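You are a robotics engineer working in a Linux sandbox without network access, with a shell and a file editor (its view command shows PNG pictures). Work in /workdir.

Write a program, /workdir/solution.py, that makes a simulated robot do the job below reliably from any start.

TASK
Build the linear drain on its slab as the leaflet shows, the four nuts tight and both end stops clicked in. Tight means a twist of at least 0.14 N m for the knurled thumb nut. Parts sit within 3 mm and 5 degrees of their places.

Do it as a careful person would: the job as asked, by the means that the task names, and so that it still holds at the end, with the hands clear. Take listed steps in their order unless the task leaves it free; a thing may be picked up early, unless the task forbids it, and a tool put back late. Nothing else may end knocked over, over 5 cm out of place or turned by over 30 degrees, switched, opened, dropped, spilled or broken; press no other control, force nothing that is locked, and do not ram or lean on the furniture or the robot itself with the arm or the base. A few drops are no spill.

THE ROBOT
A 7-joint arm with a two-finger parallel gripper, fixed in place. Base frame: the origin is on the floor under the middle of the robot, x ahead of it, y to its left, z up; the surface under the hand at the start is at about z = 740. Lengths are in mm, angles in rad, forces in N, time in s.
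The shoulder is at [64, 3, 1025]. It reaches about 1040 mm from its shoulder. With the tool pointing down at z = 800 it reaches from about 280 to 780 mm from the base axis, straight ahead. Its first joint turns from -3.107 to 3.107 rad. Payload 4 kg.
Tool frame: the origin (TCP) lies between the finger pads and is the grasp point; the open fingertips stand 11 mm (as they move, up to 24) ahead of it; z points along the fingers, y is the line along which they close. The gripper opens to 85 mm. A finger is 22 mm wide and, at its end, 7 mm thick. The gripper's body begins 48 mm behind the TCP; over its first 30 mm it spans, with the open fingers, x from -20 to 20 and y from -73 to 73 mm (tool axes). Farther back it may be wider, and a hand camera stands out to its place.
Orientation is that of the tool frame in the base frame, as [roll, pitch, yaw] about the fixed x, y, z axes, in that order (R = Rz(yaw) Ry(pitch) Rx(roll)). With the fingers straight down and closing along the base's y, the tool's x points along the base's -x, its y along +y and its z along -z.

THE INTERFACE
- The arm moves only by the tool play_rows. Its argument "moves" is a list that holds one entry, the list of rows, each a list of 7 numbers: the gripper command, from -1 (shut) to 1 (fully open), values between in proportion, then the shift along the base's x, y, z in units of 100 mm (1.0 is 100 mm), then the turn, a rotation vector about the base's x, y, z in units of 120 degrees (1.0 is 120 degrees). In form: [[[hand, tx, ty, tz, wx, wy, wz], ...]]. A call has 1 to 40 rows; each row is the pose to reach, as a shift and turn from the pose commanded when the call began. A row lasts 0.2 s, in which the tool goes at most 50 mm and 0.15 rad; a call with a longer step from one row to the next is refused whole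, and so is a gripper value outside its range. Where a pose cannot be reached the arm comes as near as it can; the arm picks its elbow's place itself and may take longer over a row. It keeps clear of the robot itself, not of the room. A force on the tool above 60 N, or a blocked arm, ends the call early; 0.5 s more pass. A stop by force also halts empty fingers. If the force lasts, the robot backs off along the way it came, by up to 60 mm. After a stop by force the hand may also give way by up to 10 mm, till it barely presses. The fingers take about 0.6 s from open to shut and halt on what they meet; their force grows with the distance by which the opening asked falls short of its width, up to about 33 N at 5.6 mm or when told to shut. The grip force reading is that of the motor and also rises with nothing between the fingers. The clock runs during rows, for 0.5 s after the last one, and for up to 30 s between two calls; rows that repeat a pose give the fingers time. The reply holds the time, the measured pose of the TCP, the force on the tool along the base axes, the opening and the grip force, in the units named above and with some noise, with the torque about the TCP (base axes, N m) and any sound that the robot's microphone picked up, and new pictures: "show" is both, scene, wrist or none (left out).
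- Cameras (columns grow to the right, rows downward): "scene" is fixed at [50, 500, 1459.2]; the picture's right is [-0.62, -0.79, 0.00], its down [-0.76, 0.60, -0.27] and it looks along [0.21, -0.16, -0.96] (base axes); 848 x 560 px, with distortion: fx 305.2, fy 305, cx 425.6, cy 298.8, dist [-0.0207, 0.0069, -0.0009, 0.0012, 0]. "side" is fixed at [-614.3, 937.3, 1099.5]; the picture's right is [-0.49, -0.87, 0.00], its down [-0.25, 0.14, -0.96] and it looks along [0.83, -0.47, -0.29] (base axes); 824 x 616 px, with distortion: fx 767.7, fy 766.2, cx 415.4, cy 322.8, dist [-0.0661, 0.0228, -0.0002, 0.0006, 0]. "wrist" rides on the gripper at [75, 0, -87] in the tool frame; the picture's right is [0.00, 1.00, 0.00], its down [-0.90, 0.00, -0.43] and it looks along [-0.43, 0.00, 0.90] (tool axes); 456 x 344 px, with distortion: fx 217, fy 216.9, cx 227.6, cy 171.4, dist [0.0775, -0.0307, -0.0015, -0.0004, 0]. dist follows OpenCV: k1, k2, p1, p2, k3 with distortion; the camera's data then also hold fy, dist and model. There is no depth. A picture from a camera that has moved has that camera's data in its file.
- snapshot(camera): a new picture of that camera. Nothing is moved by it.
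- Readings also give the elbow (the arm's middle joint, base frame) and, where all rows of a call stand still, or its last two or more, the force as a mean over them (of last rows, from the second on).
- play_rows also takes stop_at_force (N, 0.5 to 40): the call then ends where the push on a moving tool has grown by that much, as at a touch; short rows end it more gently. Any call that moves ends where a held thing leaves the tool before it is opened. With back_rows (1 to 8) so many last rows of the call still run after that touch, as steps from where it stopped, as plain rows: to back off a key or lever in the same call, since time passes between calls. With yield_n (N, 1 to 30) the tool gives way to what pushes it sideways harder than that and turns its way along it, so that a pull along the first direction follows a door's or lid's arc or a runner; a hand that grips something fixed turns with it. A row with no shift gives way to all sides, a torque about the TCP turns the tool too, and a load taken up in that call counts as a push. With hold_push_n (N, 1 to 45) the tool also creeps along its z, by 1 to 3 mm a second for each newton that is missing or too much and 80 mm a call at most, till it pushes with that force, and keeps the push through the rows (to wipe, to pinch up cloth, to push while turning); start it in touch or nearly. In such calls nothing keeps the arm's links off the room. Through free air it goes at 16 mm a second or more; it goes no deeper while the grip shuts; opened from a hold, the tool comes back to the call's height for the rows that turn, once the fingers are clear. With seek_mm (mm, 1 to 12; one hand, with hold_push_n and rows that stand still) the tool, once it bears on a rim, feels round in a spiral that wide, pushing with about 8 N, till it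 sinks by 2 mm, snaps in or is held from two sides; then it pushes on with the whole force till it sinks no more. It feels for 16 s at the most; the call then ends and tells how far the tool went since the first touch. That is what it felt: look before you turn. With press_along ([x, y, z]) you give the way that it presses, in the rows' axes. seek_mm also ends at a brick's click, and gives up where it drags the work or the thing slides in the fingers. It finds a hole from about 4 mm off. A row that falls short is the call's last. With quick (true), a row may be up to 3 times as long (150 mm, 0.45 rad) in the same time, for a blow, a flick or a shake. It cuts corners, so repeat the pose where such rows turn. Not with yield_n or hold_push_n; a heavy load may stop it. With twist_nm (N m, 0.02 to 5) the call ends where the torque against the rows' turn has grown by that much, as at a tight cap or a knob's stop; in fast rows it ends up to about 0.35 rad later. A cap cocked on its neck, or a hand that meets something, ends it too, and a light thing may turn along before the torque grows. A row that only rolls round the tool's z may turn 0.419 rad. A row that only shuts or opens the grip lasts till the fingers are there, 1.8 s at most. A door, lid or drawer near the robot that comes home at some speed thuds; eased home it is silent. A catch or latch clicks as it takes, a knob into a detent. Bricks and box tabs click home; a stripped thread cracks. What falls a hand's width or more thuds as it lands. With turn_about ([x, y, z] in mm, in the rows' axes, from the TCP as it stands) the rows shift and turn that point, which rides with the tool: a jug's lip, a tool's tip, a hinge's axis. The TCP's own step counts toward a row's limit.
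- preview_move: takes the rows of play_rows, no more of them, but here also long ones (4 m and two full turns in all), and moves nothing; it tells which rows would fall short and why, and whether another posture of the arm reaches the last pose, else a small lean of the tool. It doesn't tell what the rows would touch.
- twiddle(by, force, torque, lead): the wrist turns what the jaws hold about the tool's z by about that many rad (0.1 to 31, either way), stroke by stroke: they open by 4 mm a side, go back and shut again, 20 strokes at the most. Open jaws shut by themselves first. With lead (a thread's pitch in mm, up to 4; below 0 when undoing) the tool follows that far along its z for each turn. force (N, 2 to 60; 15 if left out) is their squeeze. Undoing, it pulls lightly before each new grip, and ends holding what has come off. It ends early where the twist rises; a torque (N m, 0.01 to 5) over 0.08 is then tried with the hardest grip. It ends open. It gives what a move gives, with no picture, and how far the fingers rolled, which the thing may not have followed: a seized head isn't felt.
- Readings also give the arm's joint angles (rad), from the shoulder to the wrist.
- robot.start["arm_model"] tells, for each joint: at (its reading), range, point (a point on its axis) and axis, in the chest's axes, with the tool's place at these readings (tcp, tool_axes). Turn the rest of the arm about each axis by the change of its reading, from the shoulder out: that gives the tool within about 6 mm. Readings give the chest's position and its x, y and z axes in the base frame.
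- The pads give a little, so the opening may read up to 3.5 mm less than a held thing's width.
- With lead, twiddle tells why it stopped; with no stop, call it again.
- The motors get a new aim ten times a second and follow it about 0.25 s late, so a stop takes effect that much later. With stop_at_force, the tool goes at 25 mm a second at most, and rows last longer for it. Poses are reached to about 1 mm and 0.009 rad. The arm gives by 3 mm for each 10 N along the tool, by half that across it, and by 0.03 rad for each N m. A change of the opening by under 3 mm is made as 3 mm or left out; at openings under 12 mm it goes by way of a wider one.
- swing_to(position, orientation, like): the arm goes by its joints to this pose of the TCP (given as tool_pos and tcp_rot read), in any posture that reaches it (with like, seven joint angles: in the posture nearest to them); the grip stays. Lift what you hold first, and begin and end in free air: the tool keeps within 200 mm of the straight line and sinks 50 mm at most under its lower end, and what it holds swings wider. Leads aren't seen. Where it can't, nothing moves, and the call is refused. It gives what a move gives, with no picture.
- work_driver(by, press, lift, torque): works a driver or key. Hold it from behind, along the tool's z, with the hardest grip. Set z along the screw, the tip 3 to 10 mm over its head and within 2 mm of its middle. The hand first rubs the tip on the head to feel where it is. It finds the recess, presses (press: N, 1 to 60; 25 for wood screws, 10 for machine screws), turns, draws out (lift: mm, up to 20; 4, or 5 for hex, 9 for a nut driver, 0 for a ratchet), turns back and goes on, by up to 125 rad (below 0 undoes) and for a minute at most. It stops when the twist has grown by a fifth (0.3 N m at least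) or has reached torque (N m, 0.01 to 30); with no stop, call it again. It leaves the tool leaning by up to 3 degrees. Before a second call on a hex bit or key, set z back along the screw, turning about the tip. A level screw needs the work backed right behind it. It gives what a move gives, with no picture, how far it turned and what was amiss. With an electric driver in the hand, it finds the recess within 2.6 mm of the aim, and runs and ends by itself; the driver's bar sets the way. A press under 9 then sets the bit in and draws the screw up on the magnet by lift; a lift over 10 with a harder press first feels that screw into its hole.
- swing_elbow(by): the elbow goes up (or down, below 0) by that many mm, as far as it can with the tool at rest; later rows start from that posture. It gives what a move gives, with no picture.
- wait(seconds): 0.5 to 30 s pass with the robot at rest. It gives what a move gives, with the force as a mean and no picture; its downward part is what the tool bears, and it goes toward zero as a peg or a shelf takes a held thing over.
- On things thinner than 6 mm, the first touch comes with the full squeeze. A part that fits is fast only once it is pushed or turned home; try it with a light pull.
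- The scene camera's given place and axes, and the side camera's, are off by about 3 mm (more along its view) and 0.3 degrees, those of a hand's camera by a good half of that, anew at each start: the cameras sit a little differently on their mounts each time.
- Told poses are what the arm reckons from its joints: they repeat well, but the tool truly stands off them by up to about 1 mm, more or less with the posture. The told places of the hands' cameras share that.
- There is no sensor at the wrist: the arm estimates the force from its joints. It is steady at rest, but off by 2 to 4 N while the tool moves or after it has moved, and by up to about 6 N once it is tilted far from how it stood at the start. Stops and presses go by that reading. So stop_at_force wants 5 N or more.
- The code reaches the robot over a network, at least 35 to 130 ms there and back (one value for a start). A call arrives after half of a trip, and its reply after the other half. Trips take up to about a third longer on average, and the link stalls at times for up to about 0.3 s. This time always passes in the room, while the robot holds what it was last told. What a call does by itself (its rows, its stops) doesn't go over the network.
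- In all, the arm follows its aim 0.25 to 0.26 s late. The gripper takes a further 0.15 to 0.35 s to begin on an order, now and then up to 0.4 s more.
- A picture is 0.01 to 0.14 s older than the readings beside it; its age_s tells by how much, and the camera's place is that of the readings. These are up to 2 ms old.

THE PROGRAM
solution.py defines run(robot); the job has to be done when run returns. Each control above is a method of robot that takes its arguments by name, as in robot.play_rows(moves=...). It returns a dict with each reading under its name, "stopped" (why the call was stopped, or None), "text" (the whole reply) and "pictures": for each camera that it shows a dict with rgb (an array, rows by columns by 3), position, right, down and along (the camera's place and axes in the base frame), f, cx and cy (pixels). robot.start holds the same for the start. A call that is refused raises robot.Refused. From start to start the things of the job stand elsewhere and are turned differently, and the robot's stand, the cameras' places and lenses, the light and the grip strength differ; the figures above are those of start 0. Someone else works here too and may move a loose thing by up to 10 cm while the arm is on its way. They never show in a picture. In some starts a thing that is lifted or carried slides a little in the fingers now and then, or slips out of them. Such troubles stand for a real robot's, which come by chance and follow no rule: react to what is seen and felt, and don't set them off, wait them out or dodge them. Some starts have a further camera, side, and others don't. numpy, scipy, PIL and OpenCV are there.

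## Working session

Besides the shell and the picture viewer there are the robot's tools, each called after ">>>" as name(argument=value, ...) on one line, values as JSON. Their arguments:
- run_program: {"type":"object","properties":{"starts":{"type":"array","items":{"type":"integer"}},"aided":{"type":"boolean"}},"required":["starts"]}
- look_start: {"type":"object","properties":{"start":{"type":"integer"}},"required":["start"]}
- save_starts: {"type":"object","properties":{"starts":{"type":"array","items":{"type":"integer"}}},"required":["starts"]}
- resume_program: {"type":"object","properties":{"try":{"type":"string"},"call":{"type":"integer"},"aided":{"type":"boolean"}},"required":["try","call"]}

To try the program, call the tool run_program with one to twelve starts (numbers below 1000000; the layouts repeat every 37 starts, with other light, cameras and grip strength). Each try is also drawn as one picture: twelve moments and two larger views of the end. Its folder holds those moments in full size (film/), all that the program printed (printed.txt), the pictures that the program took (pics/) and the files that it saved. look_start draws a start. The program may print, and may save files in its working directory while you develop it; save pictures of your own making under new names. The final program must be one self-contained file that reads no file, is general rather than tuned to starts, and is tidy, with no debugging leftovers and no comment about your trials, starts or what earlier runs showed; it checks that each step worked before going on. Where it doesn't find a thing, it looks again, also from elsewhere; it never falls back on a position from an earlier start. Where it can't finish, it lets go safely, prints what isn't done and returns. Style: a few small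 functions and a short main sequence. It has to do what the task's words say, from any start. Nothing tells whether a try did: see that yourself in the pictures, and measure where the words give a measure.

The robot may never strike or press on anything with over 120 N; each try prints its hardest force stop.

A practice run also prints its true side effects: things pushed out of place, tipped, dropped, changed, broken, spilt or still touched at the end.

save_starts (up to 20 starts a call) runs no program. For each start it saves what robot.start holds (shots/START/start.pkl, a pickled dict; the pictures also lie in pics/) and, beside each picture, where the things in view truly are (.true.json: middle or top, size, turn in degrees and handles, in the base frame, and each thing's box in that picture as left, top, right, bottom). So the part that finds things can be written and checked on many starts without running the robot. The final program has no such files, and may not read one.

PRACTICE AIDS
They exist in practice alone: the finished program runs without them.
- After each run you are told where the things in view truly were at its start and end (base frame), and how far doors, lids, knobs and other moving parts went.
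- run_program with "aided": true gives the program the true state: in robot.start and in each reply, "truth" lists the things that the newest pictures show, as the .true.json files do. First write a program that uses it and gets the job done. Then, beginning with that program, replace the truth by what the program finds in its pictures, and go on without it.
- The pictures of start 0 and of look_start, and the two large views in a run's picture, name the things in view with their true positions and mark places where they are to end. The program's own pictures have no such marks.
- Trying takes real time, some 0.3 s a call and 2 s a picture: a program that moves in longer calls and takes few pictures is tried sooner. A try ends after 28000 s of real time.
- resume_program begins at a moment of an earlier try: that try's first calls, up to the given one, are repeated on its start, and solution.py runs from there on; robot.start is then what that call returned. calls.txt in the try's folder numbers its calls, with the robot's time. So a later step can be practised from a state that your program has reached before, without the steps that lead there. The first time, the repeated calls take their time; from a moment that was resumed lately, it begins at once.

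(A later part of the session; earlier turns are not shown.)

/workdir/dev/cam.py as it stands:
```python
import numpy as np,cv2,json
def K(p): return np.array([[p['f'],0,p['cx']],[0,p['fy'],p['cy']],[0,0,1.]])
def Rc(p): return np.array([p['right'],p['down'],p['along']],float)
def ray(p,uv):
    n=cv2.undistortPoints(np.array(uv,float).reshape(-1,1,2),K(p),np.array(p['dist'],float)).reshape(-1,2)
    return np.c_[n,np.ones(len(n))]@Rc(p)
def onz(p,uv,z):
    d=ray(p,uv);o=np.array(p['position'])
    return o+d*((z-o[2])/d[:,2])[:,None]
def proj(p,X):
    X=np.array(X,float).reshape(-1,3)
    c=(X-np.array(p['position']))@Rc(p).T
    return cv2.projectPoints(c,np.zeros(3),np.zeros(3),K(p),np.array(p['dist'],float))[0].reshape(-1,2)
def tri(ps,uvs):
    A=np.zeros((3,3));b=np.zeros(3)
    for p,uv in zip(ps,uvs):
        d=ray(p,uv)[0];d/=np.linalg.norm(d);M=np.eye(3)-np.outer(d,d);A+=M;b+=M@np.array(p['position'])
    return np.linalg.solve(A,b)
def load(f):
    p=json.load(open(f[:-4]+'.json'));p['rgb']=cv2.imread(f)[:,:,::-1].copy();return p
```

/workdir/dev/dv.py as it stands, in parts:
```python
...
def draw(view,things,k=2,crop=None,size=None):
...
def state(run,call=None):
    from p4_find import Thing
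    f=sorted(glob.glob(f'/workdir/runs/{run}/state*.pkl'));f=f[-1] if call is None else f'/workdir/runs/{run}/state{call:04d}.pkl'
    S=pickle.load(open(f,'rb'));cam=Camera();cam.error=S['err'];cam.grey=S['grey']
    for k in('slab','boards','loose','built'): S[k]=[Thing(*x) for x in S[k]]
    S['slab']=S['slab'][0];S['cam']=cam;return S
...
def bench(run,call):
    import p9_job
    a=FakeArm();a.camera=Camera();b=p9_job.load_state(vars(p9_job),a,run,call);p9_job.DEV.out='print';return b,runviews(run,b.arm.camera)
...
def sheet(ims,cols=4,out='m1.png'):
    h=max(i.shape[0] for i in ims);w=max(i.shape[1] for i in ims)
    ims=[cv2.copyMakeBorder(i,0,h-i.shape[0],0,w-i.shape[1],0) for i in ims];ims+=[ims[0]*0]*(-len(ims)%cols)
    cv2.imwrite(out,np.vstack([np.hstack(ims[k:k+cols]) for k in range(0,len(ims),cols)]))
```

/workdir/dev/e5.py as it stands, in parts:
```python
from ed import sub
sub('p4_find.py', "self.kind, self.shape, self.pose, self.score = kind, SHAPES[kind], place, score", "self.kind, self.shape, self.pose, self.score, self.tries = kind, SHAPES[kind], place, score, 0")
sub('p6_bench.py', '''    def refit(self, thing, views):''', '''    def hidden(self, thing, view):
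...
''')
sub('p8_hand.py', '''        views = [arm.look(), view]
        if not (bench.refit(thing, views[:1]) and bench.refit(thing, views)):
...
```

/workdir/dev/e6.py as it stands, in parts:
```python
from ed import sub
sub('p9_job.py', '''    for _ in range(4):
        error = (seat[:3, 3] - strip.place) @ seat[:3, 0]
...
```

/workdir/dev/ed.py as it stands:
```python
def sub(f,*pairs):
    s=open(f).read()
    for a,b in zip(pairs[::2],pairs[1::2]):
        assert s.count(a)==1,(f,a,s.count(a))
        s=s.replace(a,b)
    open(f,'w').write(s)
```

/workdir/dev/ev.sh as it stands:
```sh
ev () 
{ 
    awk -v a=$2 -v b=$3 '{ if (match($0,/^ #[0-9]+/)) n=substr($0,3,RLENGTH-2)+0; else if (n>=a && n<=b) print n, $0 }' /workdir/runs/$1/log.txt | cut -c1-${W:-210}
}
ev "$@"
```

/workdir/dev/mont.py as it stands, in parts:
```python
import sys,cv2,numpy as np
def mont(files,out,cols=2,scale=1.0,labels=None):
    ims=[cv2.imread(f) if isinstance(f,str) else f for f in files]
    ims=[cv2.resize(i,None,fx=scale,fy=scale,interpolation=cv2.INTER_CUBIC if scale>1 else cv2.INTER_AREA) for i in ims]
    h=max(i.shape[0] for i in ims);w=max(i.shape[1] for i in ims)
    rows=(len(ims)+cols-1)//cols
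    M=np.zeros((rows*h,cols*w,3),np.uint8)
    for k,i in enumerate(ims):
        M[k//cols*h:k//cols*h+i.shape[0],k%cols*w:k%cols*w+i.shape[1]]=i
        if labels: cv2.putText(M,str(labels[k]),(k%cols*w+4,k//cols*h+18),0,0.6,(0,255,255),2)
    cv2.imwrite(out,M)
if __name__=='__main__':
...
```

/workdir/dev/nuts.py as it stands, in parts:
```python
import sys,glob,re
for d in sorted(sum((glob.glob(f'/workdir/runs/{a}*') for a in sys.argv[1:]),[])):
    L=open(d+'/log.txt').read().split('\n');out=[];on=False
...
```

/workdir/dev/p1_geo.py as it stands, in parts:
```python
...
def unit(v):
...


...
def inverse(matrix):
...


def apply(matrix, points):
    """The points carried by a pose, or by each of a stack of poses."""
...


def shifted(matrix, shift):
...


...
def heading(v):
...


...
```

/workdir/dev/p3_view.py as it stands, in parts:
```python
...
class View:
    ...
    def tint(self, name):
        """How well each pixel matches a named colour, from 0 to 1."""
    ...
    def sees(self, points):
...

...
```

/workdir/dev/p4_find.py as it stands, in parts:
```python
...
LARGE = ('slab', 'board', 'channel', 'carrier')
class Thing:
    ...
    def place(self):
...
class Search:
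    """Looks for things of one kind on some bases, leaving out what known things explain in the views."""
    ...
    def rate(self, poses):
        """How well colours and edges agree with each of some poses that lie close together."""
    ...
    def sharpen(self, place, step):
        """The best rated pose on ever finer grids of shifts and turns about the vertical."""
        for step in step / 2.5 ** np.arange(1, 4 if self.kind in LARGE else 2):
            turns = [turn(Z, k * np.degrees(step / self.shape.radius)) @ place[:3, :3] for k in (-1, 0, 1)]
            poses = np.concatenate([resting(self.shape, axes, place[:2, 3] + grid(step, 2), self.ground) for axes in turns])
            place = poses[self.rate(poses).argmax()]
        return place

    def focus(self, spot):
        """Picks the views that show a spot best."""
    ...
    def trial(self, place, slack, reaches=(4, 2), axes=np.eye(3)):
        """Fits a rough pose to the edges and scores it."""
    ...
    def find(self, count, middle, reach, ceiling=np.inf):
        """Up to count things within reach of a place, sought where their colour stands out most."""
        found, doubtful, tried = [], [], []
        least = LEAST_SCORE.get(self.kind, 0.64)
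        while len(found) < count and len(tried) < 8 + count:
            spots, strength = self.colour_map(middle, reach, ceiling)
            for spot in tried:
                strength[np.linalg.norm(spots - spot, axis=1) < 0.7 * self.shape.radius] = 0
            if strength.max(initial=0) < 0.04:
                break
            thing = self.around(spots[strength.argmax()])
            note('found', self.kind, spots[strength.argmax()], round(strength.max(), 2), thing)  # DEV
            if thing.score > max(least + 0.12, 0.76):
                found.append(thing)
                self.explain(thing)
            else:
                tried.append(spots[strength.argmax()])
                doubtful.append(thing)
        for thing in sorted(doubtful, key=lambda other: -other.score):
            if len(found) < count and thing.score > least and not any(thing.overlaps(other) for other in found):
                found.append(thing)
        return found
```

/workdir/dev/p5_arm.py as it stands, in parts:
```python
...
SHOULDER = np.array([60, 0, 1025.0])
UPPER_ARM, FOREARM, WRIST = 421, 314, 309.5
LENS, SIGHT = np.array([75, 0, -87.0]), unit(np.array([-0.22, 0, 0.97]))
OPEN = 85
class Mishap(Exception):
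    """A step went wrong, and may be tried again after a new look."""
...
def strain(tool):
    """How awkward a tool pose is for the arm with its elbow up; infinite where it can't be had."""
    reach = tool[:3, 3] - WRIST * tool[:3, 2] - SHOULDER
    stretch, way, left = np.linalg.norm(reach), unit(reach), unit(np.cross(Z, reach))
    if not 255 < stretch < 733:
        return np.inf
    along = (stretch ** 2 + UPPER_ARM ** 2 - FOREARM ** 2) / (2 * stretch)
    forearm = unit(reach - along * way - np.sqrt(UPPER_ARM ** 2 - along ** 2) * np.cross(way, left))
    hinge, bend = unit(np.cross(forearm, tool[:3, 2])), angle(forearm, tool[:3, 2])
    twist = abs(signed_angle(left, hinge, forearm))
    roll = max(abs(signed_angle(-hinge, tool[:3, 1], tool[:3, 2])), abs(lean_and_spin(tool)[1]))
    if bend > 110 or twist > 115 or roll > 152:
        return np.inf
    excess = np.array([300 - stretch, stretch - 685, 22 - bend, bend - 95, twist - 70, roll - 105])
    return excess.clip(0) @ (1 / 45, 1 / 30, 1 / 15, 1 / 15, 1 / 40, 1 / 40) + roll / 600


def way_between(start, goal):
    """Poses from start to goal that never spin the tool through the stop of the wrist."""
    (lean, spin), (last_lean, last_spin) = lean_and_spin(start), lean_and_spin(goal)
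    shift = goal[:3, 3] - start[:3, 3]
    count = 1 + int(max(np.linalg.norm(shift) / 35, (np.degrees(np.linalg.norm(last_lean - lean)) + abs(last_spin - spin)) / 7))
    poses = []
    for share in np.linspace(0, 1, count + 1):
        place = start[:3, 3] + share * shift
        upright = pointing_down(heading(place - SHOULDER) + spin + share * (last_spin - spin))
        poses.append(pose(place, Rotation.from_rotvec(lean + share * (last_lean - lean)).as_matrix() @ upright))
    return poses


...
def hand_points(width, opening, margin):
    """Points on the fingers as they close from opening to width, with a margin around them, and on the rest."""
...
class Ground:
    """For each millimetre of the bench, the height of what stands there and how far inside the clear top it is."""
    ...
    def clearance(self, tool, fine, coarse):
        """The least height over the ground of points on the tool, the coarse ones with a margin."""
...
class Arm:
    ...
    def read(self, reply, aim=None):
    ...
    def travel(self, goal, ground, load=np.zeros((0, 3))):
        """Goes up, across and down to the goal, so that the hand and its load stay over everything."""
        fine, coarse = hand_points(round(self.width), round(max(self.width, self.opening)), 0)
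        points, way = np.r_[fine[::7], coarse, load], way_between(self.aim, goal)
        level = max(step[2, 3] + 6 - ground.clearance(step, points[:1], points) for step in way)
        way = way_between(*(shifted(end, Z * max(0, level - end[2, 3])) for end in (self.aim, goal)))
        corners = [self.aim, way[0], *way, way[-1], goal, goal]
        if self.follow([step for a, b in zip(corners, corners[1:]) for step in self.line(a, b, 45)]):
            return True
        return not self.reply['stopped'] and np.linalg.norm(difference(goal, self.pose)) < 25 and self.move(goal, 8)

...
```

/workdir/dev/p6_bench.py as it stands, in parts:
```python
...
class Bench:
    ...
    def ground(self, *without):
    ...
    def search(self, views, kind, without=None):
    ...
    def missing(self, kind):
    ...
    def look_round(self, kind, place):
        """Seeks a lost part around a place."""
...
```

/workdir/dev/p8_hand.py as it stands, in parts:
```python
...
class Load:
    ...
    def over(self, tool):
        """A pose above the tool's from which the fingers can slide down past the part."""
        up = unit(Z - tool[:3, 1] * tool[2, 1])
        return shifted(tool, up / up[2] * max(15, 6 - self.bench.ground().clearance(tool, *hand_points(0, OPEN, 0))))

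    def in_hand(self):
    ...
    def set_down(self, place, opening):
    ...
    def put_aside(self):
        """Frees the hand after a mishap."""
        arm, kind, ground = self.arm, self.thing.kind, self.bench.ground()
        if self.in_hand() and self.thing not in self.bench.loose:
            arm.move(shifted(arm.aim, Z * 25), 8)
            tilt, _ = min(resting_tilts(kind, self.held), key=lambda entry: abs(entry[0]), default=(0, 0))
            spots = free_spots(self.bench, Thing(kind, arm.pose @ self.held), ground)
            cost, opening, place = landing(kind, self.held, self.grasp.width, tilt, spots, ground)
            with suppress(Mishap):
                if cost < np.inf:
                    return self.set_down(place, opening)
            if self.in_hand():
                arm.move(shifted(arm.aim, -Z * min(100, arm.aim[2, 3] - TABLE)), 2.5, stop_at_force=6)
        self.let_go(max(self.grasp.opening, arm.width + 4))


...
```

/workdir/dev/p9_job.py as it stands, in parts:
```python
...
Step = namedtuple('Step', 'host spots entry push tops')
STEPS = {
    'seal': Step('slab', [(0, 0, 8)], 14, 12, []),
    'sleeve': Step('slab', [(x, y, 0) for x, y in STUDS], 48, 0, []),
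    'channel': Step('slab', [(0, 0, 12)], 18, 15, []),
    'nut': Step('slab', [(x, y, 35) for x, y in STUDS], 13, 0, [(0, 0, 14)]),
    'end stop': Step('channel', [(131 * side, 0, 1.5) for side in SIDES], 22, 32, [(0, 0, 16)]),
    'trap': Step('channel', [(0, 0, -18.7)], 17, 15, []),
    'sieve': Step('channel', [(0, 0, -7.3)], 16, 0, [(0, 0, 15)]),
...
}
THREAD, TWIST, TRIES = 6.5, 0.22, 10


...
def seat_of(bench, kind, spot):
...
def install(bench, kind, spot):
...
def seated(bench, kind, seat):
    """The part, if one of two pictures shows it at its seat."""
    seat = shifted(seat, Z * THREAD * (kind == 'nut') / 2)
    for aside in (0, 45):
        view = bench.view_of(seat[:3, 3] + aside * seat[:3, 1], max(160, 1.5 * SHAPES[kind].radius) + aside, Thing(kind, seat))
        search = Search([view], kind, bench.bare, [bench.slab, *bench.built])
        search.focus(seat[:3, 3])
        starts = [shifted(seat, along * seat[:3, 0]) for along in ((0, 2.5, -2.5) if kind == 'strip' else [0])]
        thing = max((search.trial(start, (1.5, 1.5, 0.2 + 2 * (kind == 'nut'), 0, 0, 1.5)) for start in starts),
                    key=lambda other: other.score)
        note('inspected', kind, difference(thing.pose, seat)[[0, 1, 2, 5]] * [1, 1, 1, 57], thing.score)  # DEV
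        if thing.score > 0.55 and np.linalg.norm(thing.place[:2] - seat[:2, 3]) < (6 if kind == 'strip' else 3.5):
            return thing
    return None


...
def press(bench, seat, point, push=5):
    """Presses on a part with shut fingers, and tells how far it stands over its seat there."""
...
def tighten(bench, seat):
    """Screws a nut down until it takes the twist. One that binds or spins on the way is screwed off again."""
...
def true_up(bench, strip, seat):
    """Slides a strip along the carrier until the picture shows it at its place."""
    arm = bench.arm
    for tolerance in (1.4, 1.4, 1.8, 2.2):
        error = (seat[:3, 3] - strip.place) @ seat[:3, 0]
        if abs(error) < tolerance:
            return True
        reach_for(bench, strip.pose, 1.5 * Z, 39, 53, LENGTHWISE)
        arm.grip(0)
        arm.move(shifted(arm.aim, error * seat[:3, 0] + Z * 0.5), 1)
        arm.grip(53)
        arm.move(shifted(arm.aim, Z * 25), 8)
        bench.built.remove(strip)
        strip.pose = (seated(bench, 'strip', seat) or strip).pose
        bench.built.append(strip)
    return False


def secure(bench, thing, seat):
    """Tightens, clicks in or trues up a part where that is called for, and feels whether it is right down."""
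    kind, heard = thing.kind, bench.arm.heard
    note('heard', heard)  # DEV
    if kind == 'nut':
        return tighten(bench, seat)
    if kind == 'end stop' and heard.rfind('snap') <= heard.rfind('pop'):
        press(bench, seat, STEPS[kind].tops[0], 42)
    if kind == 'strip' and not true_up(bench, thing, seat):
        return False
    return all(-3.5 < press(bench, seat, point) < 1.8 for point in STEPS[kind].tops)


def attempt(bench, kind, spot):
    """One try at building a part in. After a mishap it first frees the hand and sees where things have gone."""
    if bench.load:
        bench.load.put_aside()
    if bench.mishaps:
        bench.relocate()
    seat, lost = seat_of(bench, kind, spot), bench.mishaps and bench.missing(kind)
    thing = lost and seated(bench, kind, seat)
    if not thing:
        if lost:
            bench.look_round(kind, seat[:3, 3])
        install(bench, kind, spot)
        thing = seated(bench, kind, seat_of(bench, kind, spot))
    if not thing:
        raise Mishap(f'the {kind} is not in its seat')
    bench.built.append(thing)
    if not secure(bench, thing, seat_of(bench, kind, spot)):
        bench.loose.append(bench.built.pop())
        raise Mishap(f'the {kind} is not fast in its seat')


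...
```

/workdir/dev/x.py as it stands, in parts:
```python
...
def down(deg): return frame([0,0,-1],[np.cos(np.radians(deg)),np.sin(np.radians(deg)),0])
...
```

```bash
cd /workdir/dev; grep -h "^found seal" /workdir/runs/021_start95/log.txt | head -14; grep -h "^slab" /workdir/runs/021_start95/log.txt; echo; for k in seal sleeve channel nut "end stop" trap sieve bridge carrier strip; do echo -n "$k: "; grep -h "^inspected $k" /workdir/runs/02*/log.txt /workdir/runs/019*/log.txt | awk '{print $NF}' | sort -n | awk '{a[NR]=$1} END{for(i=1;i<=12&&i<=NR;i++) printf "%s ",a[i]; print "... n="NR, "median", a[int(NR/2)]}'; done
```

```text
found seal [298.07 162.02 754.53] 0.42 <seal [309.1 143.6 767.6] z[0.61 -0.79 -0.] x127.6 s0.73>
found seal [309.31 184.5 754.53] 0.41 <seal [291.2 171.7 767.6] z[-0.31 0.95 -0.] x-71.7 s0.58>
found seal [320.55 162.02 754.53] 0.37 <seal [310.5 144.6 767.6] z[0.61 -0.79 -0.] x127.5 s0.73>
found seal [281.21 145.16 754.53] 0.36 <seal [275.2 166.4 766.7] z[-0.31 0.95 0.] x21.3 s0.71>
found seal [303.69 139.54 754.53] 0.33 <seal [310.1 144.3 767.6] z[0.61 -0.79 -0.] x127.5 s0.73>
found seal [286.83 184.5 754.53] 0.32 <seal [293.6 172.4 767.6] z[-0.31 0.95 -0.] x-71.8 s0.57>
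found seal [309.31 206.98 754.53] 0.31 <seal [314.1 202.3 767.6] z[0.31 -0.95 -0.] x108.0 s0.49>
found seal [331.79 184.5 754.53] 0.31 <seal [317.9 198.4 767.6] z[0.06 -1. -0.] x93.6 s0.44>
found seal [269.97 167.64 754.53] 0.27 <seal [285.3 169.7 767.6] z[-0.31 0.95 -0.] x-71.8 s0.58>
found seal [271.62 131.31 754.53] 0.42 <seal [260.6 133. 767.6] z[-0.22 0.98 -0.] x-77.5 s0.62>
found seal [249.14 131.31 754.53] 0.36 <seal [267.9 117.9 767.6] z[0.62 -0.78 0.] x38.6 s0.59>
found seal [294.1 131.31 754.53] 0.34 <seal [277.2 150.9 768.1] z[-0.46 -0.87 0.17] x-119.0 s0.46>
found seal [271.62 153.79 754.53] 0.33 <seal [280.2 149.2 767.4] z[-0.46 -0.87 0.17] x-119.6 s0.44>
found seal [266. 108.83 754.53] 0.33 <seal [255. 107.6 767.6] z[0.62 -0.78 -0.] x128.6 s0.68>
slab <slab [359.9 488. 759.5] z[0. 0. 1.] x-44.8 s1.09> [0.95 -0.48 -0.27 -1.54 1.14 -3.92] [182.93 169.93 158.38]

seal: 0.49 0.49 0.50 0.51 0.76 0.77 0.80 0.80 0.81 0.81 0.81 0.81 ... n=39 median 0.82
sleeve: 0.00 0.05 0.05 0.06 0.06 0.07 0.07 0.08 0.08 0.08 0.08 0.08 ... n=214 median 0.80
channel: 0.89 0.90 0.90 0.91 0.91 0.91 0.92 0.92 0.92 0.92 0.92 0.92 ... n=33 median 0.93
nut: 0.14 0.14 0.15 0.15 0.15 0.15 0.15 0.15 0.16 0.16 0.17 0.17 ... n=172 median 0.88
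end stop: 0.59 0.63 0.64 0.67 0.72 0.72 0.73 0.74 0.74 0.75 0.75 0.76 ... n=138 median 0.83
trap: 0.55 0.56 0.62 0.62 0.62 0.63 0.66 0.66 0.68 0.68 0.74 0.75 ... n=21 median 0.68
sieve: 0.16 0.22 0.25 0.25 0.28 0.32 0.82 0.83 0.87 0.88 0.88 0.89 ... n=27 median 0.89
bridge: 0.76 0.76 0.78 0.82 0.85 0.86 0.86 0.87 0.93 0.94 0.94 0.95 ... n=42 median 0.99
carrier: 0.39 0.40 0.40 0.41 0.59 0.59 0.59 0.60 0.78 0.86 0.88 0.89 ... n=29 median 0.95
strip: 0.34 0.35 0.43 0.44 0.73 0.82 0.82 0.85 0.86 0.87 0.89 0.89 ... n=81 median 1.00
```

```bash
cd /workdir/dev; cat > t34.py <<'E'
# boards and loose parts in the slab frame over all runs
from dv import *
from p9_job import *
for d in sorted(glob.glob('/workdir/runs/02*')+glob.glob('/workdir/runs/019*')):
    first=sorted(glob.glob(d+'/state*.pkl'))
    if not first: continue
    S=state(d.split('/')[-1],int(first[0][-8:-4]));I=inverse(S['slab'].pose)
    L=np.array([apply(I,t.place) for t in S['loose']]);R=[np.linalg.norm(t.place[:2]) for t in S['loose']]
    print(d[-7:],'base',apply(I,[0,0,0])[:2].round(),[(tuple(apply(I,b.place)[:2].round().astype(int).tolist()),round(heading((I@b.pose)[:3,0])),round(b.score,2)) for b in sorted(S['boards'],key=lambda b:apply(I,b.place)[0])],'ymin',L[:,1].min().round(),'r',round(min(R)),round(max(R)))
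E
python3 t34.py
```

```text
start62 base [  37. -651.] [((-308, -2), 92, np.float64(0.88)), ((319, -10), 90, np.float64(0.9))] ymin -186.0 r 498 821
start63 base [ 138. -550.] [((-315, -23), 90, np.float64(0.87)), ((319, -12), 90, np.float64(0.97))] ymin -235.0 r 334 721
start64 base [  86. -651.] [((-321, -8), 90, np.float64(0.75)), ((319, -11), 90, np.float64(0.83))] ymin -170.0 r 564 819
start65 base [ 143. -554.] [((-321, -11), 90, np.float64(0.88)), ((320, -8), 90, np.float64(0.83))] ymin -207.0 r 364 737
start66 base [  42. -601.] [((-355, -26), 91, np.float64(0.67)), ((319, -9), 90, np.float64(0.97))] ymin -182.0 r 437 861
start67 base [ 144. -549.] [((-316, -31), 90, np.float64(0.91)), ((320, -9), 90, np.float64(0.93))] ymin -203.0 r 366 740
start68 base [  40. -599.] [((-309, 6), 89, np.float64(0.89)), ((320, -10), 90, np.float64(0.86))] ymin -177.0 r 468 796
start69 base [ 138. -501.] [((-312, 4), 87, np.float64(0.89)), ((311, -20), 91, np.float64(0.88))] ymin -186.0 r 322 703
start70 base [ 137. -602.] [((-311, -18), 89, np.float64(0.89)), ((320, -11), 90, np.float64(0.81))] ymin -205.0 r 403 760
start71 base [ 189. -601.] [((-305, 11), 91, np.float64(0.9)), ((319, -10), 90, np.float64(0.92))] ymin -207.0 r 423 811
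start72 base [ 140. -503.] [((-308, 15), 91, np.float64(0.94)), ((319, -9), 90, np.float64(0.96))] ymin -170.0 r 349 710
start73 base [ 192. -549.] [((-320, -11), 90, np.float64(0.92)), ((320, -9), 90, np.float64(0.89))] ymin -228.0 r 324 771
start75 base [  41. -500.] [((-306, -37), 89, np.float64(0.87)), ((319, -10), 90, np.float64(0.83))] ymin -172.0 r 378 705
start76 base [ 191. -551.] [((-312, -30), 89, np.float64(0.89)), ((320, -9), 90, np.float64(0.9))] ymin -187.0 r 388 751
start77 base [ 141. -549.] [((-315, -17), 89, np.float64(0.93)), ((319, -9), 90, np.float64(0.99))] ymin -183.0 r 393 727
start78 base [  40. -550.] [((-308, 13), 89, np.float64(0.92)), ((320, -10), 90, np.float64(0.97))] ymin -185.0 r 446 777
start79 base [ 133. -601.] [((-315, -16), 92, np.float64(0.87)), ((321, -12), 90, np.float64(0.9))] ymin -196.0 r 427 762
start80 base [  38. -650.] [((-311, -21), 89, np.float64(0.89)), ((320, -10), 90, np.float64(0.92))] ymin -199.0 r 536 840
start81 base [  39. -602.] [((-308, -32), 90, np.float64(0.9)), ((320, -9), 90, np.float64(0.8))] ymin -207.0 r 450 814
start82 base [ 140. -548.] [((-314, 3), 91, np.float64(0.89)), ((320, -9), 90, np.float64(0.95))] ymin -152.0 r 424 741
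start83 base [ 192. -597.] [((-314, -20), 89, np.float64(0.91)), ((315, -20), 92, np.float64(0.99))] ymin -168.0 r 461 796
start84 base [ 142. -553.] [((-305, 0), 90, np.float64(0.92)), ((320, -9), 90, np.float64(1.01))] ymin -200.0 r 374 735
start85 base [ 141. -649.] [((-321, -10), 90, np.float64(0.93)), ((319, -10), 90, np.float64(0.91))] ymin -171.0 r 506 811
start86 base [ 194. -599.] [((-306, -25), 90, np.float64(0.88)), ((320, -9), 90, np.float64(0.89))] ymin -169.0 r 470 787
start87 base [ 186. -602.] [((-309, 1), 92, np.float64(0.94)), ((330, -23), 91, np.float64(0.93))] ymin -178.0 r 444 805
start88 base [  40. -600.] [((-318, -29), 90, np.float64(0.89)), ((320, -8), 90, np.float64(0.79))] ymin -172.0 r 484 812
start89 base [  88. -551.] [((-318, -37), 90, np.float64(0.92)), ((320, -11), 90, np.float64(0.94))] ymin -185.0 r 407 726
start90 base [  39. -550.] [((-306, 13), 89, np.float64(0.93)), ((320, -10), 90, np.float64(0.96))] ymin -177.0 r 463 749
start91 base [ 141. -651.] [((-308, -3), 91, np.float64(0.93)), ((320, -9), 90, np.float64(0.92))] ymin -207.0 r 495 809
start92 base [  44. -601.] [((-307, -19), 92, np.float64(0.87)), ((320, -7), 90, np.float64(0.84))] ymin -205.0 r 472 825
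start93 base [  88. -501.] [((-310, -38), 90, np.float64(0.95)), ((320, -10), 90, np.float64(0.91))] ymin -203.0 r 352 683
start94 base [  91. -653.] [((-321, -10), 90, np.float64(0.91)), ((309, 61), 94, np.float64(0.78))] ymin -201.0 r 503 812
start95 base [  89. -599.] [((-305, -25), 90, np.float64(0.94)), ((320, -11), 90, np.float64(0.92))] ymin -280.0 r 341 772
start96 base [  88. -604.] [((-312, -37), 91, np.float64(0.94)), ((320, -11), 90, np.float64(0.93))] ymin -194.0 r 452 839
start97 base [ 142. -599.] [((-306, -37), 91, np.float64(0.92)), ((320, -9), 90, np.float64(0.95))] ymin -206.0 r 427 773
start98 base [  89. -600.] [((-320, -9), 90, np.float64(0.8)), ((318, -18), 89, np.float64(0.84))] ymin -181.0 r 441 763
```

```bash
cd /workdir/dev; cat > t35.py <<'E'
from dv import *
from p9_job import *
for d in sorted(glob.glob('/workdir/runs/02*')):
    first=sorted(glob.glob(d+'/state*.pkl'))
    if not first: continue
    S=state(d.split('/')[-1],int(first[0][-8:-4]));I=inverse(S['slab'].pose);log=open(d+'/log.txt').read().split('\n')
    out=[]
    for t in S['loose']:
        p=apply(I,t.place)
        if p[1]<-186:
            taken=[l for l in log if l.startswith(('building <'+t.kind,'turning <'+t.kind)) and np.linalg.norm(np.array(re.search(r'\[([^\]]*)\]',l).group(1).split(),float)-t.place)<8]
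            out.append(f'{t.kind} {p[:2].round()} s{t.score:.2f} {"taken" if taken else "NOT"}')
    print(d[-2:],out)
E
python3 t35.py
```

```text
75 []
76 ['nut [ 403. -187.] s0.74 taken']
77 []
78 []
79 ['trap [ 319. -196.] s0.80 taken']
80 ['sleeve [ 326. -199.] s0.91 taken']
81 ['sleeve [ 258. -207.] s0.99 taken']
82 []
83 []
84 ['sleeve [ 274. -200.] s0.93 taken']
85 []
86 []
87 []
88 []
89 []
90 []
91 ['bridge [ 363. -207.] s0.87 taken']
92 ['sleeve [ 364. -205.] s0.86 taken']
93 ['sleeve [ 275. -203.] s0.99 taken']
94 ['sleeve [ 382. -201.] s0.85 taken']
95 ['sleeve [ 370. -199.] s0.94 taken', 'seal [ 207. -280.] s0.73 NOT']
96 ['sleeve [ 382. -194.] s0.95 taken']
97 ['sleeve [ 268. -191.] s0.94 taken', 'sleeve [ 358. -206.] s0.97 taken']
98 []
```

```bash
cd /workdir/dev; cat > e1.py <<'E'
from ed import sub
sub('p4_find.py',
'''            for spot in tried:
                strength[np.linalg.norm(spots - spot, axis=1) < 0.7 * self.shape.radius] = 0
''','''            for spot in tried:
                apart = np.linalg.norm(spots - spot, axis=1) / self.shape.radius
                strength *= np.select([apart < 0.7, apart < 2.2], [0, 0.7], 1)
''',
'''        """The best rated pose on ever finer grids of shifts and turns about the vertical."""
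''','''        """The best rated pose on ever finer grids of shifts and turns about the vertical."""
        for axis in place[:3, :2].T if self.kind in LARGE else ():
            poses = np.array([shifted(place, step * k / 6 * axis) for k in range(-27, 28)])
            place = poses[self.rate(poses).argmax()]
''')
sub('p5_arm.py',
'''UPPER_ARM, FOREARM, WRIST = 421, 314, 309.5
''','''UPPER_ARM, FOREARM, WRIST, STRETCHED = 421, 314, 309.5, 733
''',
"if not 255 < stretch < 733:","if not 255 < stretch < STRETCHED:",
'''def way_between(start, goal):''','''def within_reach(tool):
    """The tool pose, drawn in toward the robot if the arm is too short for it."""
    reach = tool[:3, 3] - WRIST * tool[:3, 2] - SHOULDER
    excess = np.linalg.norm(reach[:2]) - np.sqrt(max(STRETCHED ** 2 - reach[2] ** 2, 0))
    return shifted(tool, -unit(reach * (1, 1, 0)) * max(excess, 0))


def way_between(start, goal):''',
'''        fine, coarse = hand_points(round(self.width), round(max(self.width, self.opening)), 0)
''','''        fine, coarse = hand_points(round(self.width), round(max(self.width, self.opening)), 0)
        goal = within_reach(goal)
''',
'''        corners = [self.aim, way[0], *way, way[-1], goal, goal]
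''','''        corners = [self.aim, *map(within_reach, [way[0], *way, way[-1]]), goal, goal]
''')
sub('p8_hand.py',
'''        return shifted(tool, up / up[2] * max(15, 6 - self.bench.ground().clearance(tool, *hand_points(0, OPEN, 0))))
''','''        height = max(15, 6 - self.bench.ground().clearance(tool, *hand_points(0, OPEN, 0)))
        return within_reach(shifted(tool, up / up[2] * height))
''')
E
python3 e1.py; grep -h "inspected carrier" /workdir/runs/02*/log.txt /workdir/runs/019*/log.txt | awk '$NF<0.87' ; grep -l "inspected carrier.*0\.\(78\|59\|60\)$" /workdir/runs/0*/log.txt; grep -h "inspected trap" /workdir/runs/02*/log.txt | head -30; W=200 bash ev.sh 021_start87 400 700 | head -70
```

```text
inspected carrier [2.76 -1.86 0.1 0.49] 0.86
inspected carrier [-1.65 2.06 0.11 -0.17] 0.40
inspected carrier [-2.71 0.46 0.04 0.] 0.59
inspected carrier [-2.03 2.2 0.12 -0.21] 0.39
inspected carrier [-2.68 0.53 0.04 0.] 0.59
inspected carrier [-2.02 2.15 0.09 -0.08] 0.41
inspected carrier [-3.01 0.46 0.04 -0.03] 0.60
inspected carrier [-1.83 2.17 0.09 -0.05] 0.40
inspected carrier [-2.99 0.49 0.04 -0.] 0.59
inspected carrier [0.28 -0.38 -0.32 -0.71] 0.78
/workdir/runs/021_start87/log.txt
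/workdir/runs/021_start98/log.txt
inspected trap [-1.17 0.12 -0.08 -0.05] 0.79
inspected trap [1.03 -0.47 -0.01 0.04] 0.62
inspected trap [0.63 -0.9 -0.03 0.04] 0.62
inspected trap [-0.29 -0.15 -0.15 -0.07] 0.80
inspected trap [0.33 0.93 0.01 0.] 0.55
inspected trap [0.19 -0.54 -0.09 0.05] 0.68
inspected trap [0.16 0.47 -0. 0.02] 0.56
inspected trap [1.17 -0.47 -0.03 0.01] 0.63
inspected trap [0.19 1.57 -0.14 0.] 0.76
inspected trap [0.36 1. -0.07 -0.05] 0.66
inspected trap [0.79 -0.32 -0.09 0.] 0.75
inspected trap [0.56 -0.39 -0.18 -0.03] 0.84
inspected trap [0.78 1.01 -0.05 -0.01] 0.62
inspected trap [-0.13 -0.27 -0.12 -0.01] 0.74
inspected trap [0.85 0.75 -0.1 0.06] 0.86
inspected trap [1.05 0.45 -0.1 0.08] 0.75
inspected trap [-0.17 -0.04 -0.18 -0.03] 0.82
inspected trap [-0.08 1.66 -0.1 0.05] 0.68
inspected trap [0.09 1.23 -0.06 0.06] 0.66
inspected trap [-0.37 -0.37 -0.23 0.06] 0.84
inspected trap [-0.33 -0.09 -0.03 0.01] 0.75
401 inspected bridge [0.62 0. 0.11 -0.9] 0.86
401 heard 
404 pressed 0.42
405 STATE 405 built 16 loose 4 cpu 67
407 refit <carrier [131.8 722.6 757.3] z[-0. 0. 1.] x47.7 s0.94> [-0.01 0.07 -0.05 -0. -0. 0.13]
407 building <carrier [131.8 722.6 757.3] z[-0. 0. 1.] x47.7 s0.94> 1.63 60 60 47.67 134.55
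409 refit <carrier [131.6 722.8 755.2] z[0.01 -0.01 1.] x47.6 s1.01> [-0.25 0.23 -2.06 0.54 0.6 -0.08]
409 refit <carrier [131.8 722.7 757.1] z[-0. 0. 1.] x47.6 s0.94> [0.22 -0.17 1.88 -0.54 -0.6 0.05]
414 short [157.61 -163.4 9.87]
414 MISHAP the arm did not get there with the carrier
421 relocated [-2.22 0.51 0.01 0. 0. 0.05] 0.89
423 inspected carrier [-1.65 2.06 0.11 -0.17] 0.40
425 inspected carrier [-2.71 0.46 0.04 0.] 0.59
425 heard 
428 pressed -4.11
429 MISHAP the carrier is not fast in its seat
431 relocated [0. -0.25 -0.02 0. 0. 0.01] 0.88
433 refit <carrier [283.4 557.6 825.1] z[0. -0. 1.] x-45.4 s0.61> [-1.16 -1.25 0.73 0.06 0.14 -0.03]
433 building <carrier [283.4 557.6 825.1] z[0. -0. 1.] x-45.4 s0.61> 1.13 60 60 -45.42 134.60
435 refit <carrier [284.3 558.4 826.4] z[-0. 0. 1.] x-45.5 s0.54> [0.82 0.81 1.31 -0. -0. -0.04]
435 MISHAP the carrier has moved
437 relocated [0.05 -0.04 -0.02 0. 0. 0.01] 0.88
439 inspected carrier [-2.03 2.2 0.12 -0.21] 0.39
441 inspected carrier [-2.68 0.53 0.04 0.] 0.59
441 heard 
444 pressed -4.01
445 MISHAP the carrier is not fast in its seat
447 relocated [0.13 -0.17 -0.03 0. 0. 0.01] 0.88
449 refit <carrier [282.7 558.2 823.2] z[0. -0. 1.] x-45.4 s0.60> [-1.88 -0.74 -1.11 0.06 0.14 -0.02]
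449 building <carrier [282.7 558.2 823.2] z[0. -0. 1.] x-45.4 s0.60> 4.01 60 60 134.58 134.60
451 refit <carrier [283.1 558.6 824.8] z[-0. 0. 1.] x-45.4 s0.62> [0.37 0.37 1.54 -0. -0. -0.01]
451 refit <carrier [282.7 558.5 822.9] z[0. -0. 1.] x-45.5 s0.62> [-0.44 -0.12 -1.91 0. 0. -0.03]
454 MISHAP the carrier is not in the fingers
458 relocated [0.03 -0.18 0. 0. 0. 0.] 0.88
460 refit <carrier [282.9 557.8 823.6] z[-0. 0. 1.] x-45.4 s0.61> [0.26 -0.62 0.75 -0. -0. 0.05]
460 building <carrier [282.9 557.8 823.6] z[-0. 0. 1.] x-45.4 s0.61> 2.77 60 60 134.58 134.60
462 refit <carrier [283.3 558.2 825.6] z[0. -0. 1.] x-45.4 s0.62> [0.38 0.37 1.93 0. 0. -0.03]
462 refit <carrier [282.9 558. 823.2] z[-0. 0. 1.] x-45.4 s0.63> [-0.44 -0.19 -2.33 -0. -0. -0.01]
465 MISHAP the carrier is not in the fingers
469 relocated [0.15 -0.19 0.08 0. -0. -0.] 0.87
471 refit <carrier [282.6 558.1 823.1] z[0. -0. 1.] x-45.4 s0.60> [-0.31 0.03 -0.1 0. 0. 0.04]
471 building <carrier [282.6 558.1 823.1] z[0. -0. 1.] x-45.4 s0.60> 3.68 60 60 -45.41 134.60
473 refit <carrier [282.8 558.3 820.2] z[-0. 0. 1.] x-45.5 s0.54> [0.28 0.28 -2.93 -0. -0. -0.07]
473 MISHAP the carrier has moved
475 relocated [0.22 -0.04 0. 0. 0. -0.] 0.88
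477 inspected carrier [-2.02 2.15 0.09 -0.08] 0.41
479 inspected carrier [-3.01 0.46 0.04 -0.03] 0.60
479 heard 
482 pressed -3.91
483 short [0. -0.2 3.1]
483 MISHAP the carrier is not fast in its seat
485 relocated [0.09 -0.22 0.04 0. 0. -0.01] 0.88
487 refit <carrier [283.3 557.6 824.7] z[0. -0. 1.] x-45.4 s0.61> [-0.96 -1.27 0.32 0.06 0.14 0.]
487 building <carrier [283.3 557.6 824.7] z[0. -0. 1.] x-45.4 s0.61> 2.49 60 60 -45.42 134.60
489 refit <carrier [283.6 557.9 821.4] z[-0. 0. 1.] x-45.5 s0.55> [0.27 0.27 -3.29 -0. -0. -0.06]
489 MISHAP the carrier has moved
491 relocated [-0. -0.15 -0.03 0. 0. -0.] 0.88
493 inspected carrier [-1.83 2.17 0.09 -0.05] 0.40
495 inspected carrier [-2.99 0.49 0.04 -0.] 0.59
495 heard 
498 pressed -4.11
499 MISHAP the carrier is not fast in its seat
```

```bash
cd /workdir/dev; cat > t36.py <<'E'
# score of empty seats
from dv import *
from p9_job import *
R={}
work=[(k,s) for k,st in STEPS.items() for s in st.spots]
for d in sorted(glob.glob('/workdir/runs/02*')):
    run=d.split('/')[-1]
    for f in sorted(glob.glob(d+'/state*.pkl')):
        S=pickle.load(open(f,'rb'));n=len(S['built'])
        if n not in (1,5,6,10,12,13,14,16,17): continue
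        call=int(f[-8:-4]);b,V=bench(run,call);DEV.out='none'
        v=V[max(c for c in V if c<=call)]
        for kind,spot in work[n:]:
            if STEPS[kind].host!='slab' and not any(t.kind==STEPS[kind].host for t in b.built): continue
            if kind!=work[n][0] and not(n==6 and kind in('trap','end stop','bridge')): continue
            seat=seat_of(b,kind,spot);seat=shifted(seat, Z * THREAD * (kind == 'nut') / 2)
            s=Search([v],kind,b.bare,[b.slab,*b.built])
            if not s.focus(seat[:3,3]) or not v.sees(seat[None,:3,3])[0]: continue
            t=s.trial(seat,(1.5,1.5,.2+2*(kind=='nut'),0,0,1.5));R.setdefault(kind,[]).append(round(float(t.score),2))
for k,v in R.items(): print(k,len(v),sorted(v)[-10:])
E
time python3 t36.py
```

```text
sleeve 58 [0.0, 0.0, 0.0, 0.0, 0.0, 0.0, 0.0, 0.01, 0.04, 0.06]
nut 84 [0.14, 0.14, 0.14, 0.14, 0.14, 0.15, 0.16, 0.18, 0.24, 0.28]
end stop 57 [0.46, 0.49, 0.49, 0.5, 0.51, 0.51, 0.56, 0.59, 0.61, 0.63]
trap 42 [0.36, 0.36, 0.36, 0.36, 0.36, 0.37, 0.37, 0.37, 0.39, 0.41]
bridge 85 [0.33, 0.34, 0.34, 0.34, 0.35, 0.35, 0.36, 0.36, 0.38, 0.4]
sieve 21 [0.2, 0.21, 0.21, 0.21, 0.21, 0.22, 0.24, 0.25, 0.26, 0.29]
carrier 21 [0.34, 0.36, 0.37, 0.37, 0.37, 0.4, 0.4, 0.41, 0.42, 0.44]
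strip 60 [0.49, 0.49, 0.49, 0.49, 0.5, 0.5, 0.5, 0.5, 0.51, 0.51]
channel 20 [0.2, 0.2, 0.2, 0.21, 0.21, 0.21, 0.22, 0.22, 0.22, 0.22]
real	0m25.633s
user	0m28.216s
sys	0m0.391s
```

```bash
cd /workdir/dev; cat > e2.py <<'E'
from ed import sub
sub('p8_hand.py',
'''            with suppress(Mishap):
                if cost < np.inf:
                    return self.set_down(place, opening)
''','''            if cost == np.inf:
                opening, place = self.grasp.opening, self.thing.pose
            with suppress(Mishap):
                return self.set_down(place, opening)
''')
sub('p9_job.py',
'''    'trap': Step('channel', [(0, 0, -18.7)], 17, 15, []),''','''    'trap': Step('channel', [(0, 0, -18.7)], 17, 15, [(19, 0, 13.5)]),''',
'''THREAD, TWIST, TRIES = 6.5, 0.22, 10
''','''SEATED_SCORE = {'seal': 0.62, 'trap': 0.47, 'carrier': 0.68, 'strip': 0.6}
THREAD, TWIST, TRIES = 6.5, 0.22, 10
''',
'''        if thing.score > 0.55 and np.linalg.norm(thing.place[:2] - seat[:2, 3]) < (6 if kind == 'strip' else 3.5):
''','''        near = np.linalg.norm(thing.place[:2] - seat[:2, 3]) < (6 if kind == 'strip' else 3.5)
        if near and thing.score > SEATED_SCORE.get(kind, 0.55):
''',
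'''    """Tightens, clicks in or trues up a part where that is called for, and feels whether it is right down."""
''','''    """Tightens, clicks in or trues up a part as called for. Returns how high it stands, infinite if that fails."""
''',
'''        return tighten(bench, seat)
''','''        return 0 if tighten(bench, seat) else np.inf
''',
'''        return False
    return all(-3.5 < press(bench, seat, point) < 1.8 for point in STEPS[kind].tops)
''','''        return np.inf
    return max((press(bench, seat, point) for point in STEPS[kind].tops), key=abs, default=0)


def accept(bench, kind, spot):
    """Tells whether a part is seen and felt to be fast in its seat. One that sits there badly counts as loose."""
    seat = seat_of(bench, kind, spot)
    thing = seated(bench, kind, seat)
    if not thing:
        return False
    bench.built.append(thing)
    proud = secure(bench, thing, seat)
    if not -3.5 < proud < 1.8:
        bench.built.remove(thing)
        bench.loose += [thing] * bool(proud > 0)
    return thing in bench.built
''',
'''    seat, lost = seat_of(bench, kind, spot), bench.mishaps and bench.missing(kind)
    thing = lost and seated(bench, kind, seat)
    if not thing:
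        if lost:
            bench.look_round(kind, seat[:3, 3])
        install(bench, kind, spot)
        thing = seated(bench, kind, seat_of(bench, kind, spot))
    if not thing:
        raise Mishap(f'the {kind} is not in its seat')
    bench.built.append(thing)
    if not secure(bench, thing, seat_of(bench, kind, spot)):
        bench.loose.append(bench.built.pop())
        raise Mishap(f'the {kind} is not fast in its seat')
''','''    if bench.mishaps and bench.missing(kind):
        if accept(bench, kind, spot):
            return
        bench.look_round(kind, seat_of(bench, kind, spot)[:3, 3])
    install(bench, kind, spot)
    if not accept(bench, kind, spot):
        raise Mishap(f'the {kind} is not fast in its seat')
''')
E
python3 e2.py
cat > t37.py <<'E'
# refind boards offline
from dv import *
from p9_job import *
import p4_find
p4_find.note=lambda *a:None
for d in sorted(sum((glob.glob(f'/workdir/runs/{a}*') for a in sys.argv[1:]),[])):
    run=d.split('/')[-1];first=sorted(glob.glob(d+'/state*.pkl'))
    if not first: continue
    b,V=bench(run,int(first[0][-8:-4]));cs=sorted(V);I=inverse(b.slab.pose)
    vs=[V[c] for c in (cs[0],cs[7],cs[8])];t0=time.time()
    B=Search(vs,'board',Ground(b.slab.place-20*Z),known=[b.slab]).find(2,b.slab.place,550)
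    f=lambda L:[(tuple(apply(I,b.place)[:2].round().astype(int).tolist()),round(heading((I@b.pose)[:3,0])%180),round(float(b.score),2)) for b in sorted(L,key=lambda b:apply(I,b.place)[0])]
    o,n=f(b.boards),f(B)
    same=len(o)==len(n) and all(np.abs(np.subtract(x[0],y[0])).max()<3 for x,y in zip(o,n))
    print(run[-2:],'same' if same else (o,n),end=' | ',flush=True)
E
(python3 t37.py 019 > o1.txt 2>&1 & python3 t37.py 021 > o2.txt 2>&1; wait); cat o1.txt; echo; cat o2.txt; echo;  python3 t37.py 020
```

```text
62 same | 63 same | 64 ([((-321, -8), 90, 0.75), ((319, -11), 90, 0.83)], [((319, -11), 90, 0.83)]) | 65 same | 66 ([((-355, -26), 91, 0.67), ((319, -9), 90, 0.97)], [((-350, -43), 90, 0.72), ((319, -9), 90, 0.99)]) | 67 same | 68 same | 69 same | 70 same | 71 same | 72 same | 73 same | 
87 same | 88 same | 89 same | 90 same | 91 same | 92 same | 93 same | 94 ([((-321, -10), 90, 0.91), ((309, 61), 94, 0.78)], [((-321, -10), 90, 0.92), ((314, -17), 94, 0.97)]) | 95 same | 96 same | 97 same | 98 same | 
75 same | 76 same | 77 same | 78 same | 79 same | 80 same | 81 same | 82 same | 83 same | 84 same | 85 same | 86 same | 
```

```bash
cd /workdir/dev; cat > t38.py <<'E'
from dv import *
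from p9_job import *
import p4_find,copy
ims=[]
for run in ('019_start64','019_start66'):
    first=sorted(glob.glob(f'/workdir/runs/{run}/state*.pkl'))
    b,V=bench(run,int(first[0][-8:-4]));cs=sorted(V);I=inverse(b.slab.pose)
    vs=[V[c] for c in (cs[0],cs[7],cs[8])]
    B=Search(vs,'board',Ground(b.slab.place-20*Z),known=[b.slab]).find(2,b.slab.place,550)
    v=vs[2];ims.append(draw(v,[(t.shape,t.pose) for t in b.boards],1.5))
    w=copy.copy(v);w.rgb=np.dstack([v.tint('wood')]*3)*255;ims.append(draw(w,[(t.shape,t.pose) for t in B],1.5))
sheet(ims,2)
E
python3 t38.py
```

```text
found board [579.95 247.14 749.89] 0.32 <board [614.9 290.5 745.9] z[-0. 0. 1.] x45.3 s0.83>
found board [188.95 730.14 749.89] 0.28 <board [133.1 772.4 745.9] z[-0. -0. 1.] x45.5 s0.59>
found board [326.95 776.14 749.89] 0.11 <board [133.2 772.4 745.9] z[-0. -0. 1.] x45.5 s0.59>
found board [73.95 638.14 749.89] 0.07 <board [133.2 772.4 745.9] z[-0. -0. 1.] x45.5 s0.59>
found board [809.95 178.14 749.89] 0.06 <board [953.1 112.4 745.9] z[-0. 0. 1.] x135.1 s0.36>
found board [601.86 199.8 750.4] 0.33 <board [614.4 220.7 746.3] z[-0. 0. 1.] x45.0 s0.99>
found board [164.86 659.8 750.4] 0.23 <board [117.5 669.9 757.7] z[0. 0. 1.] x44.9 s0.72>
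found board [49.86 567.8 750.4] 0.13 <board [117.5 669.9 757.7] z[0. 0. 1.] x44.9 s0.72>
found board [716.86 15.8 750.4] 0.08 <board [852.7 13.5 746.4] z[-0. 0. 1.] x45.0 s0.46>
found board [302.86 705.8 750.4] 0.05 <board [126.8 685.3 746.4] z[0. -0. 1.] x45.1 s0.66>
```

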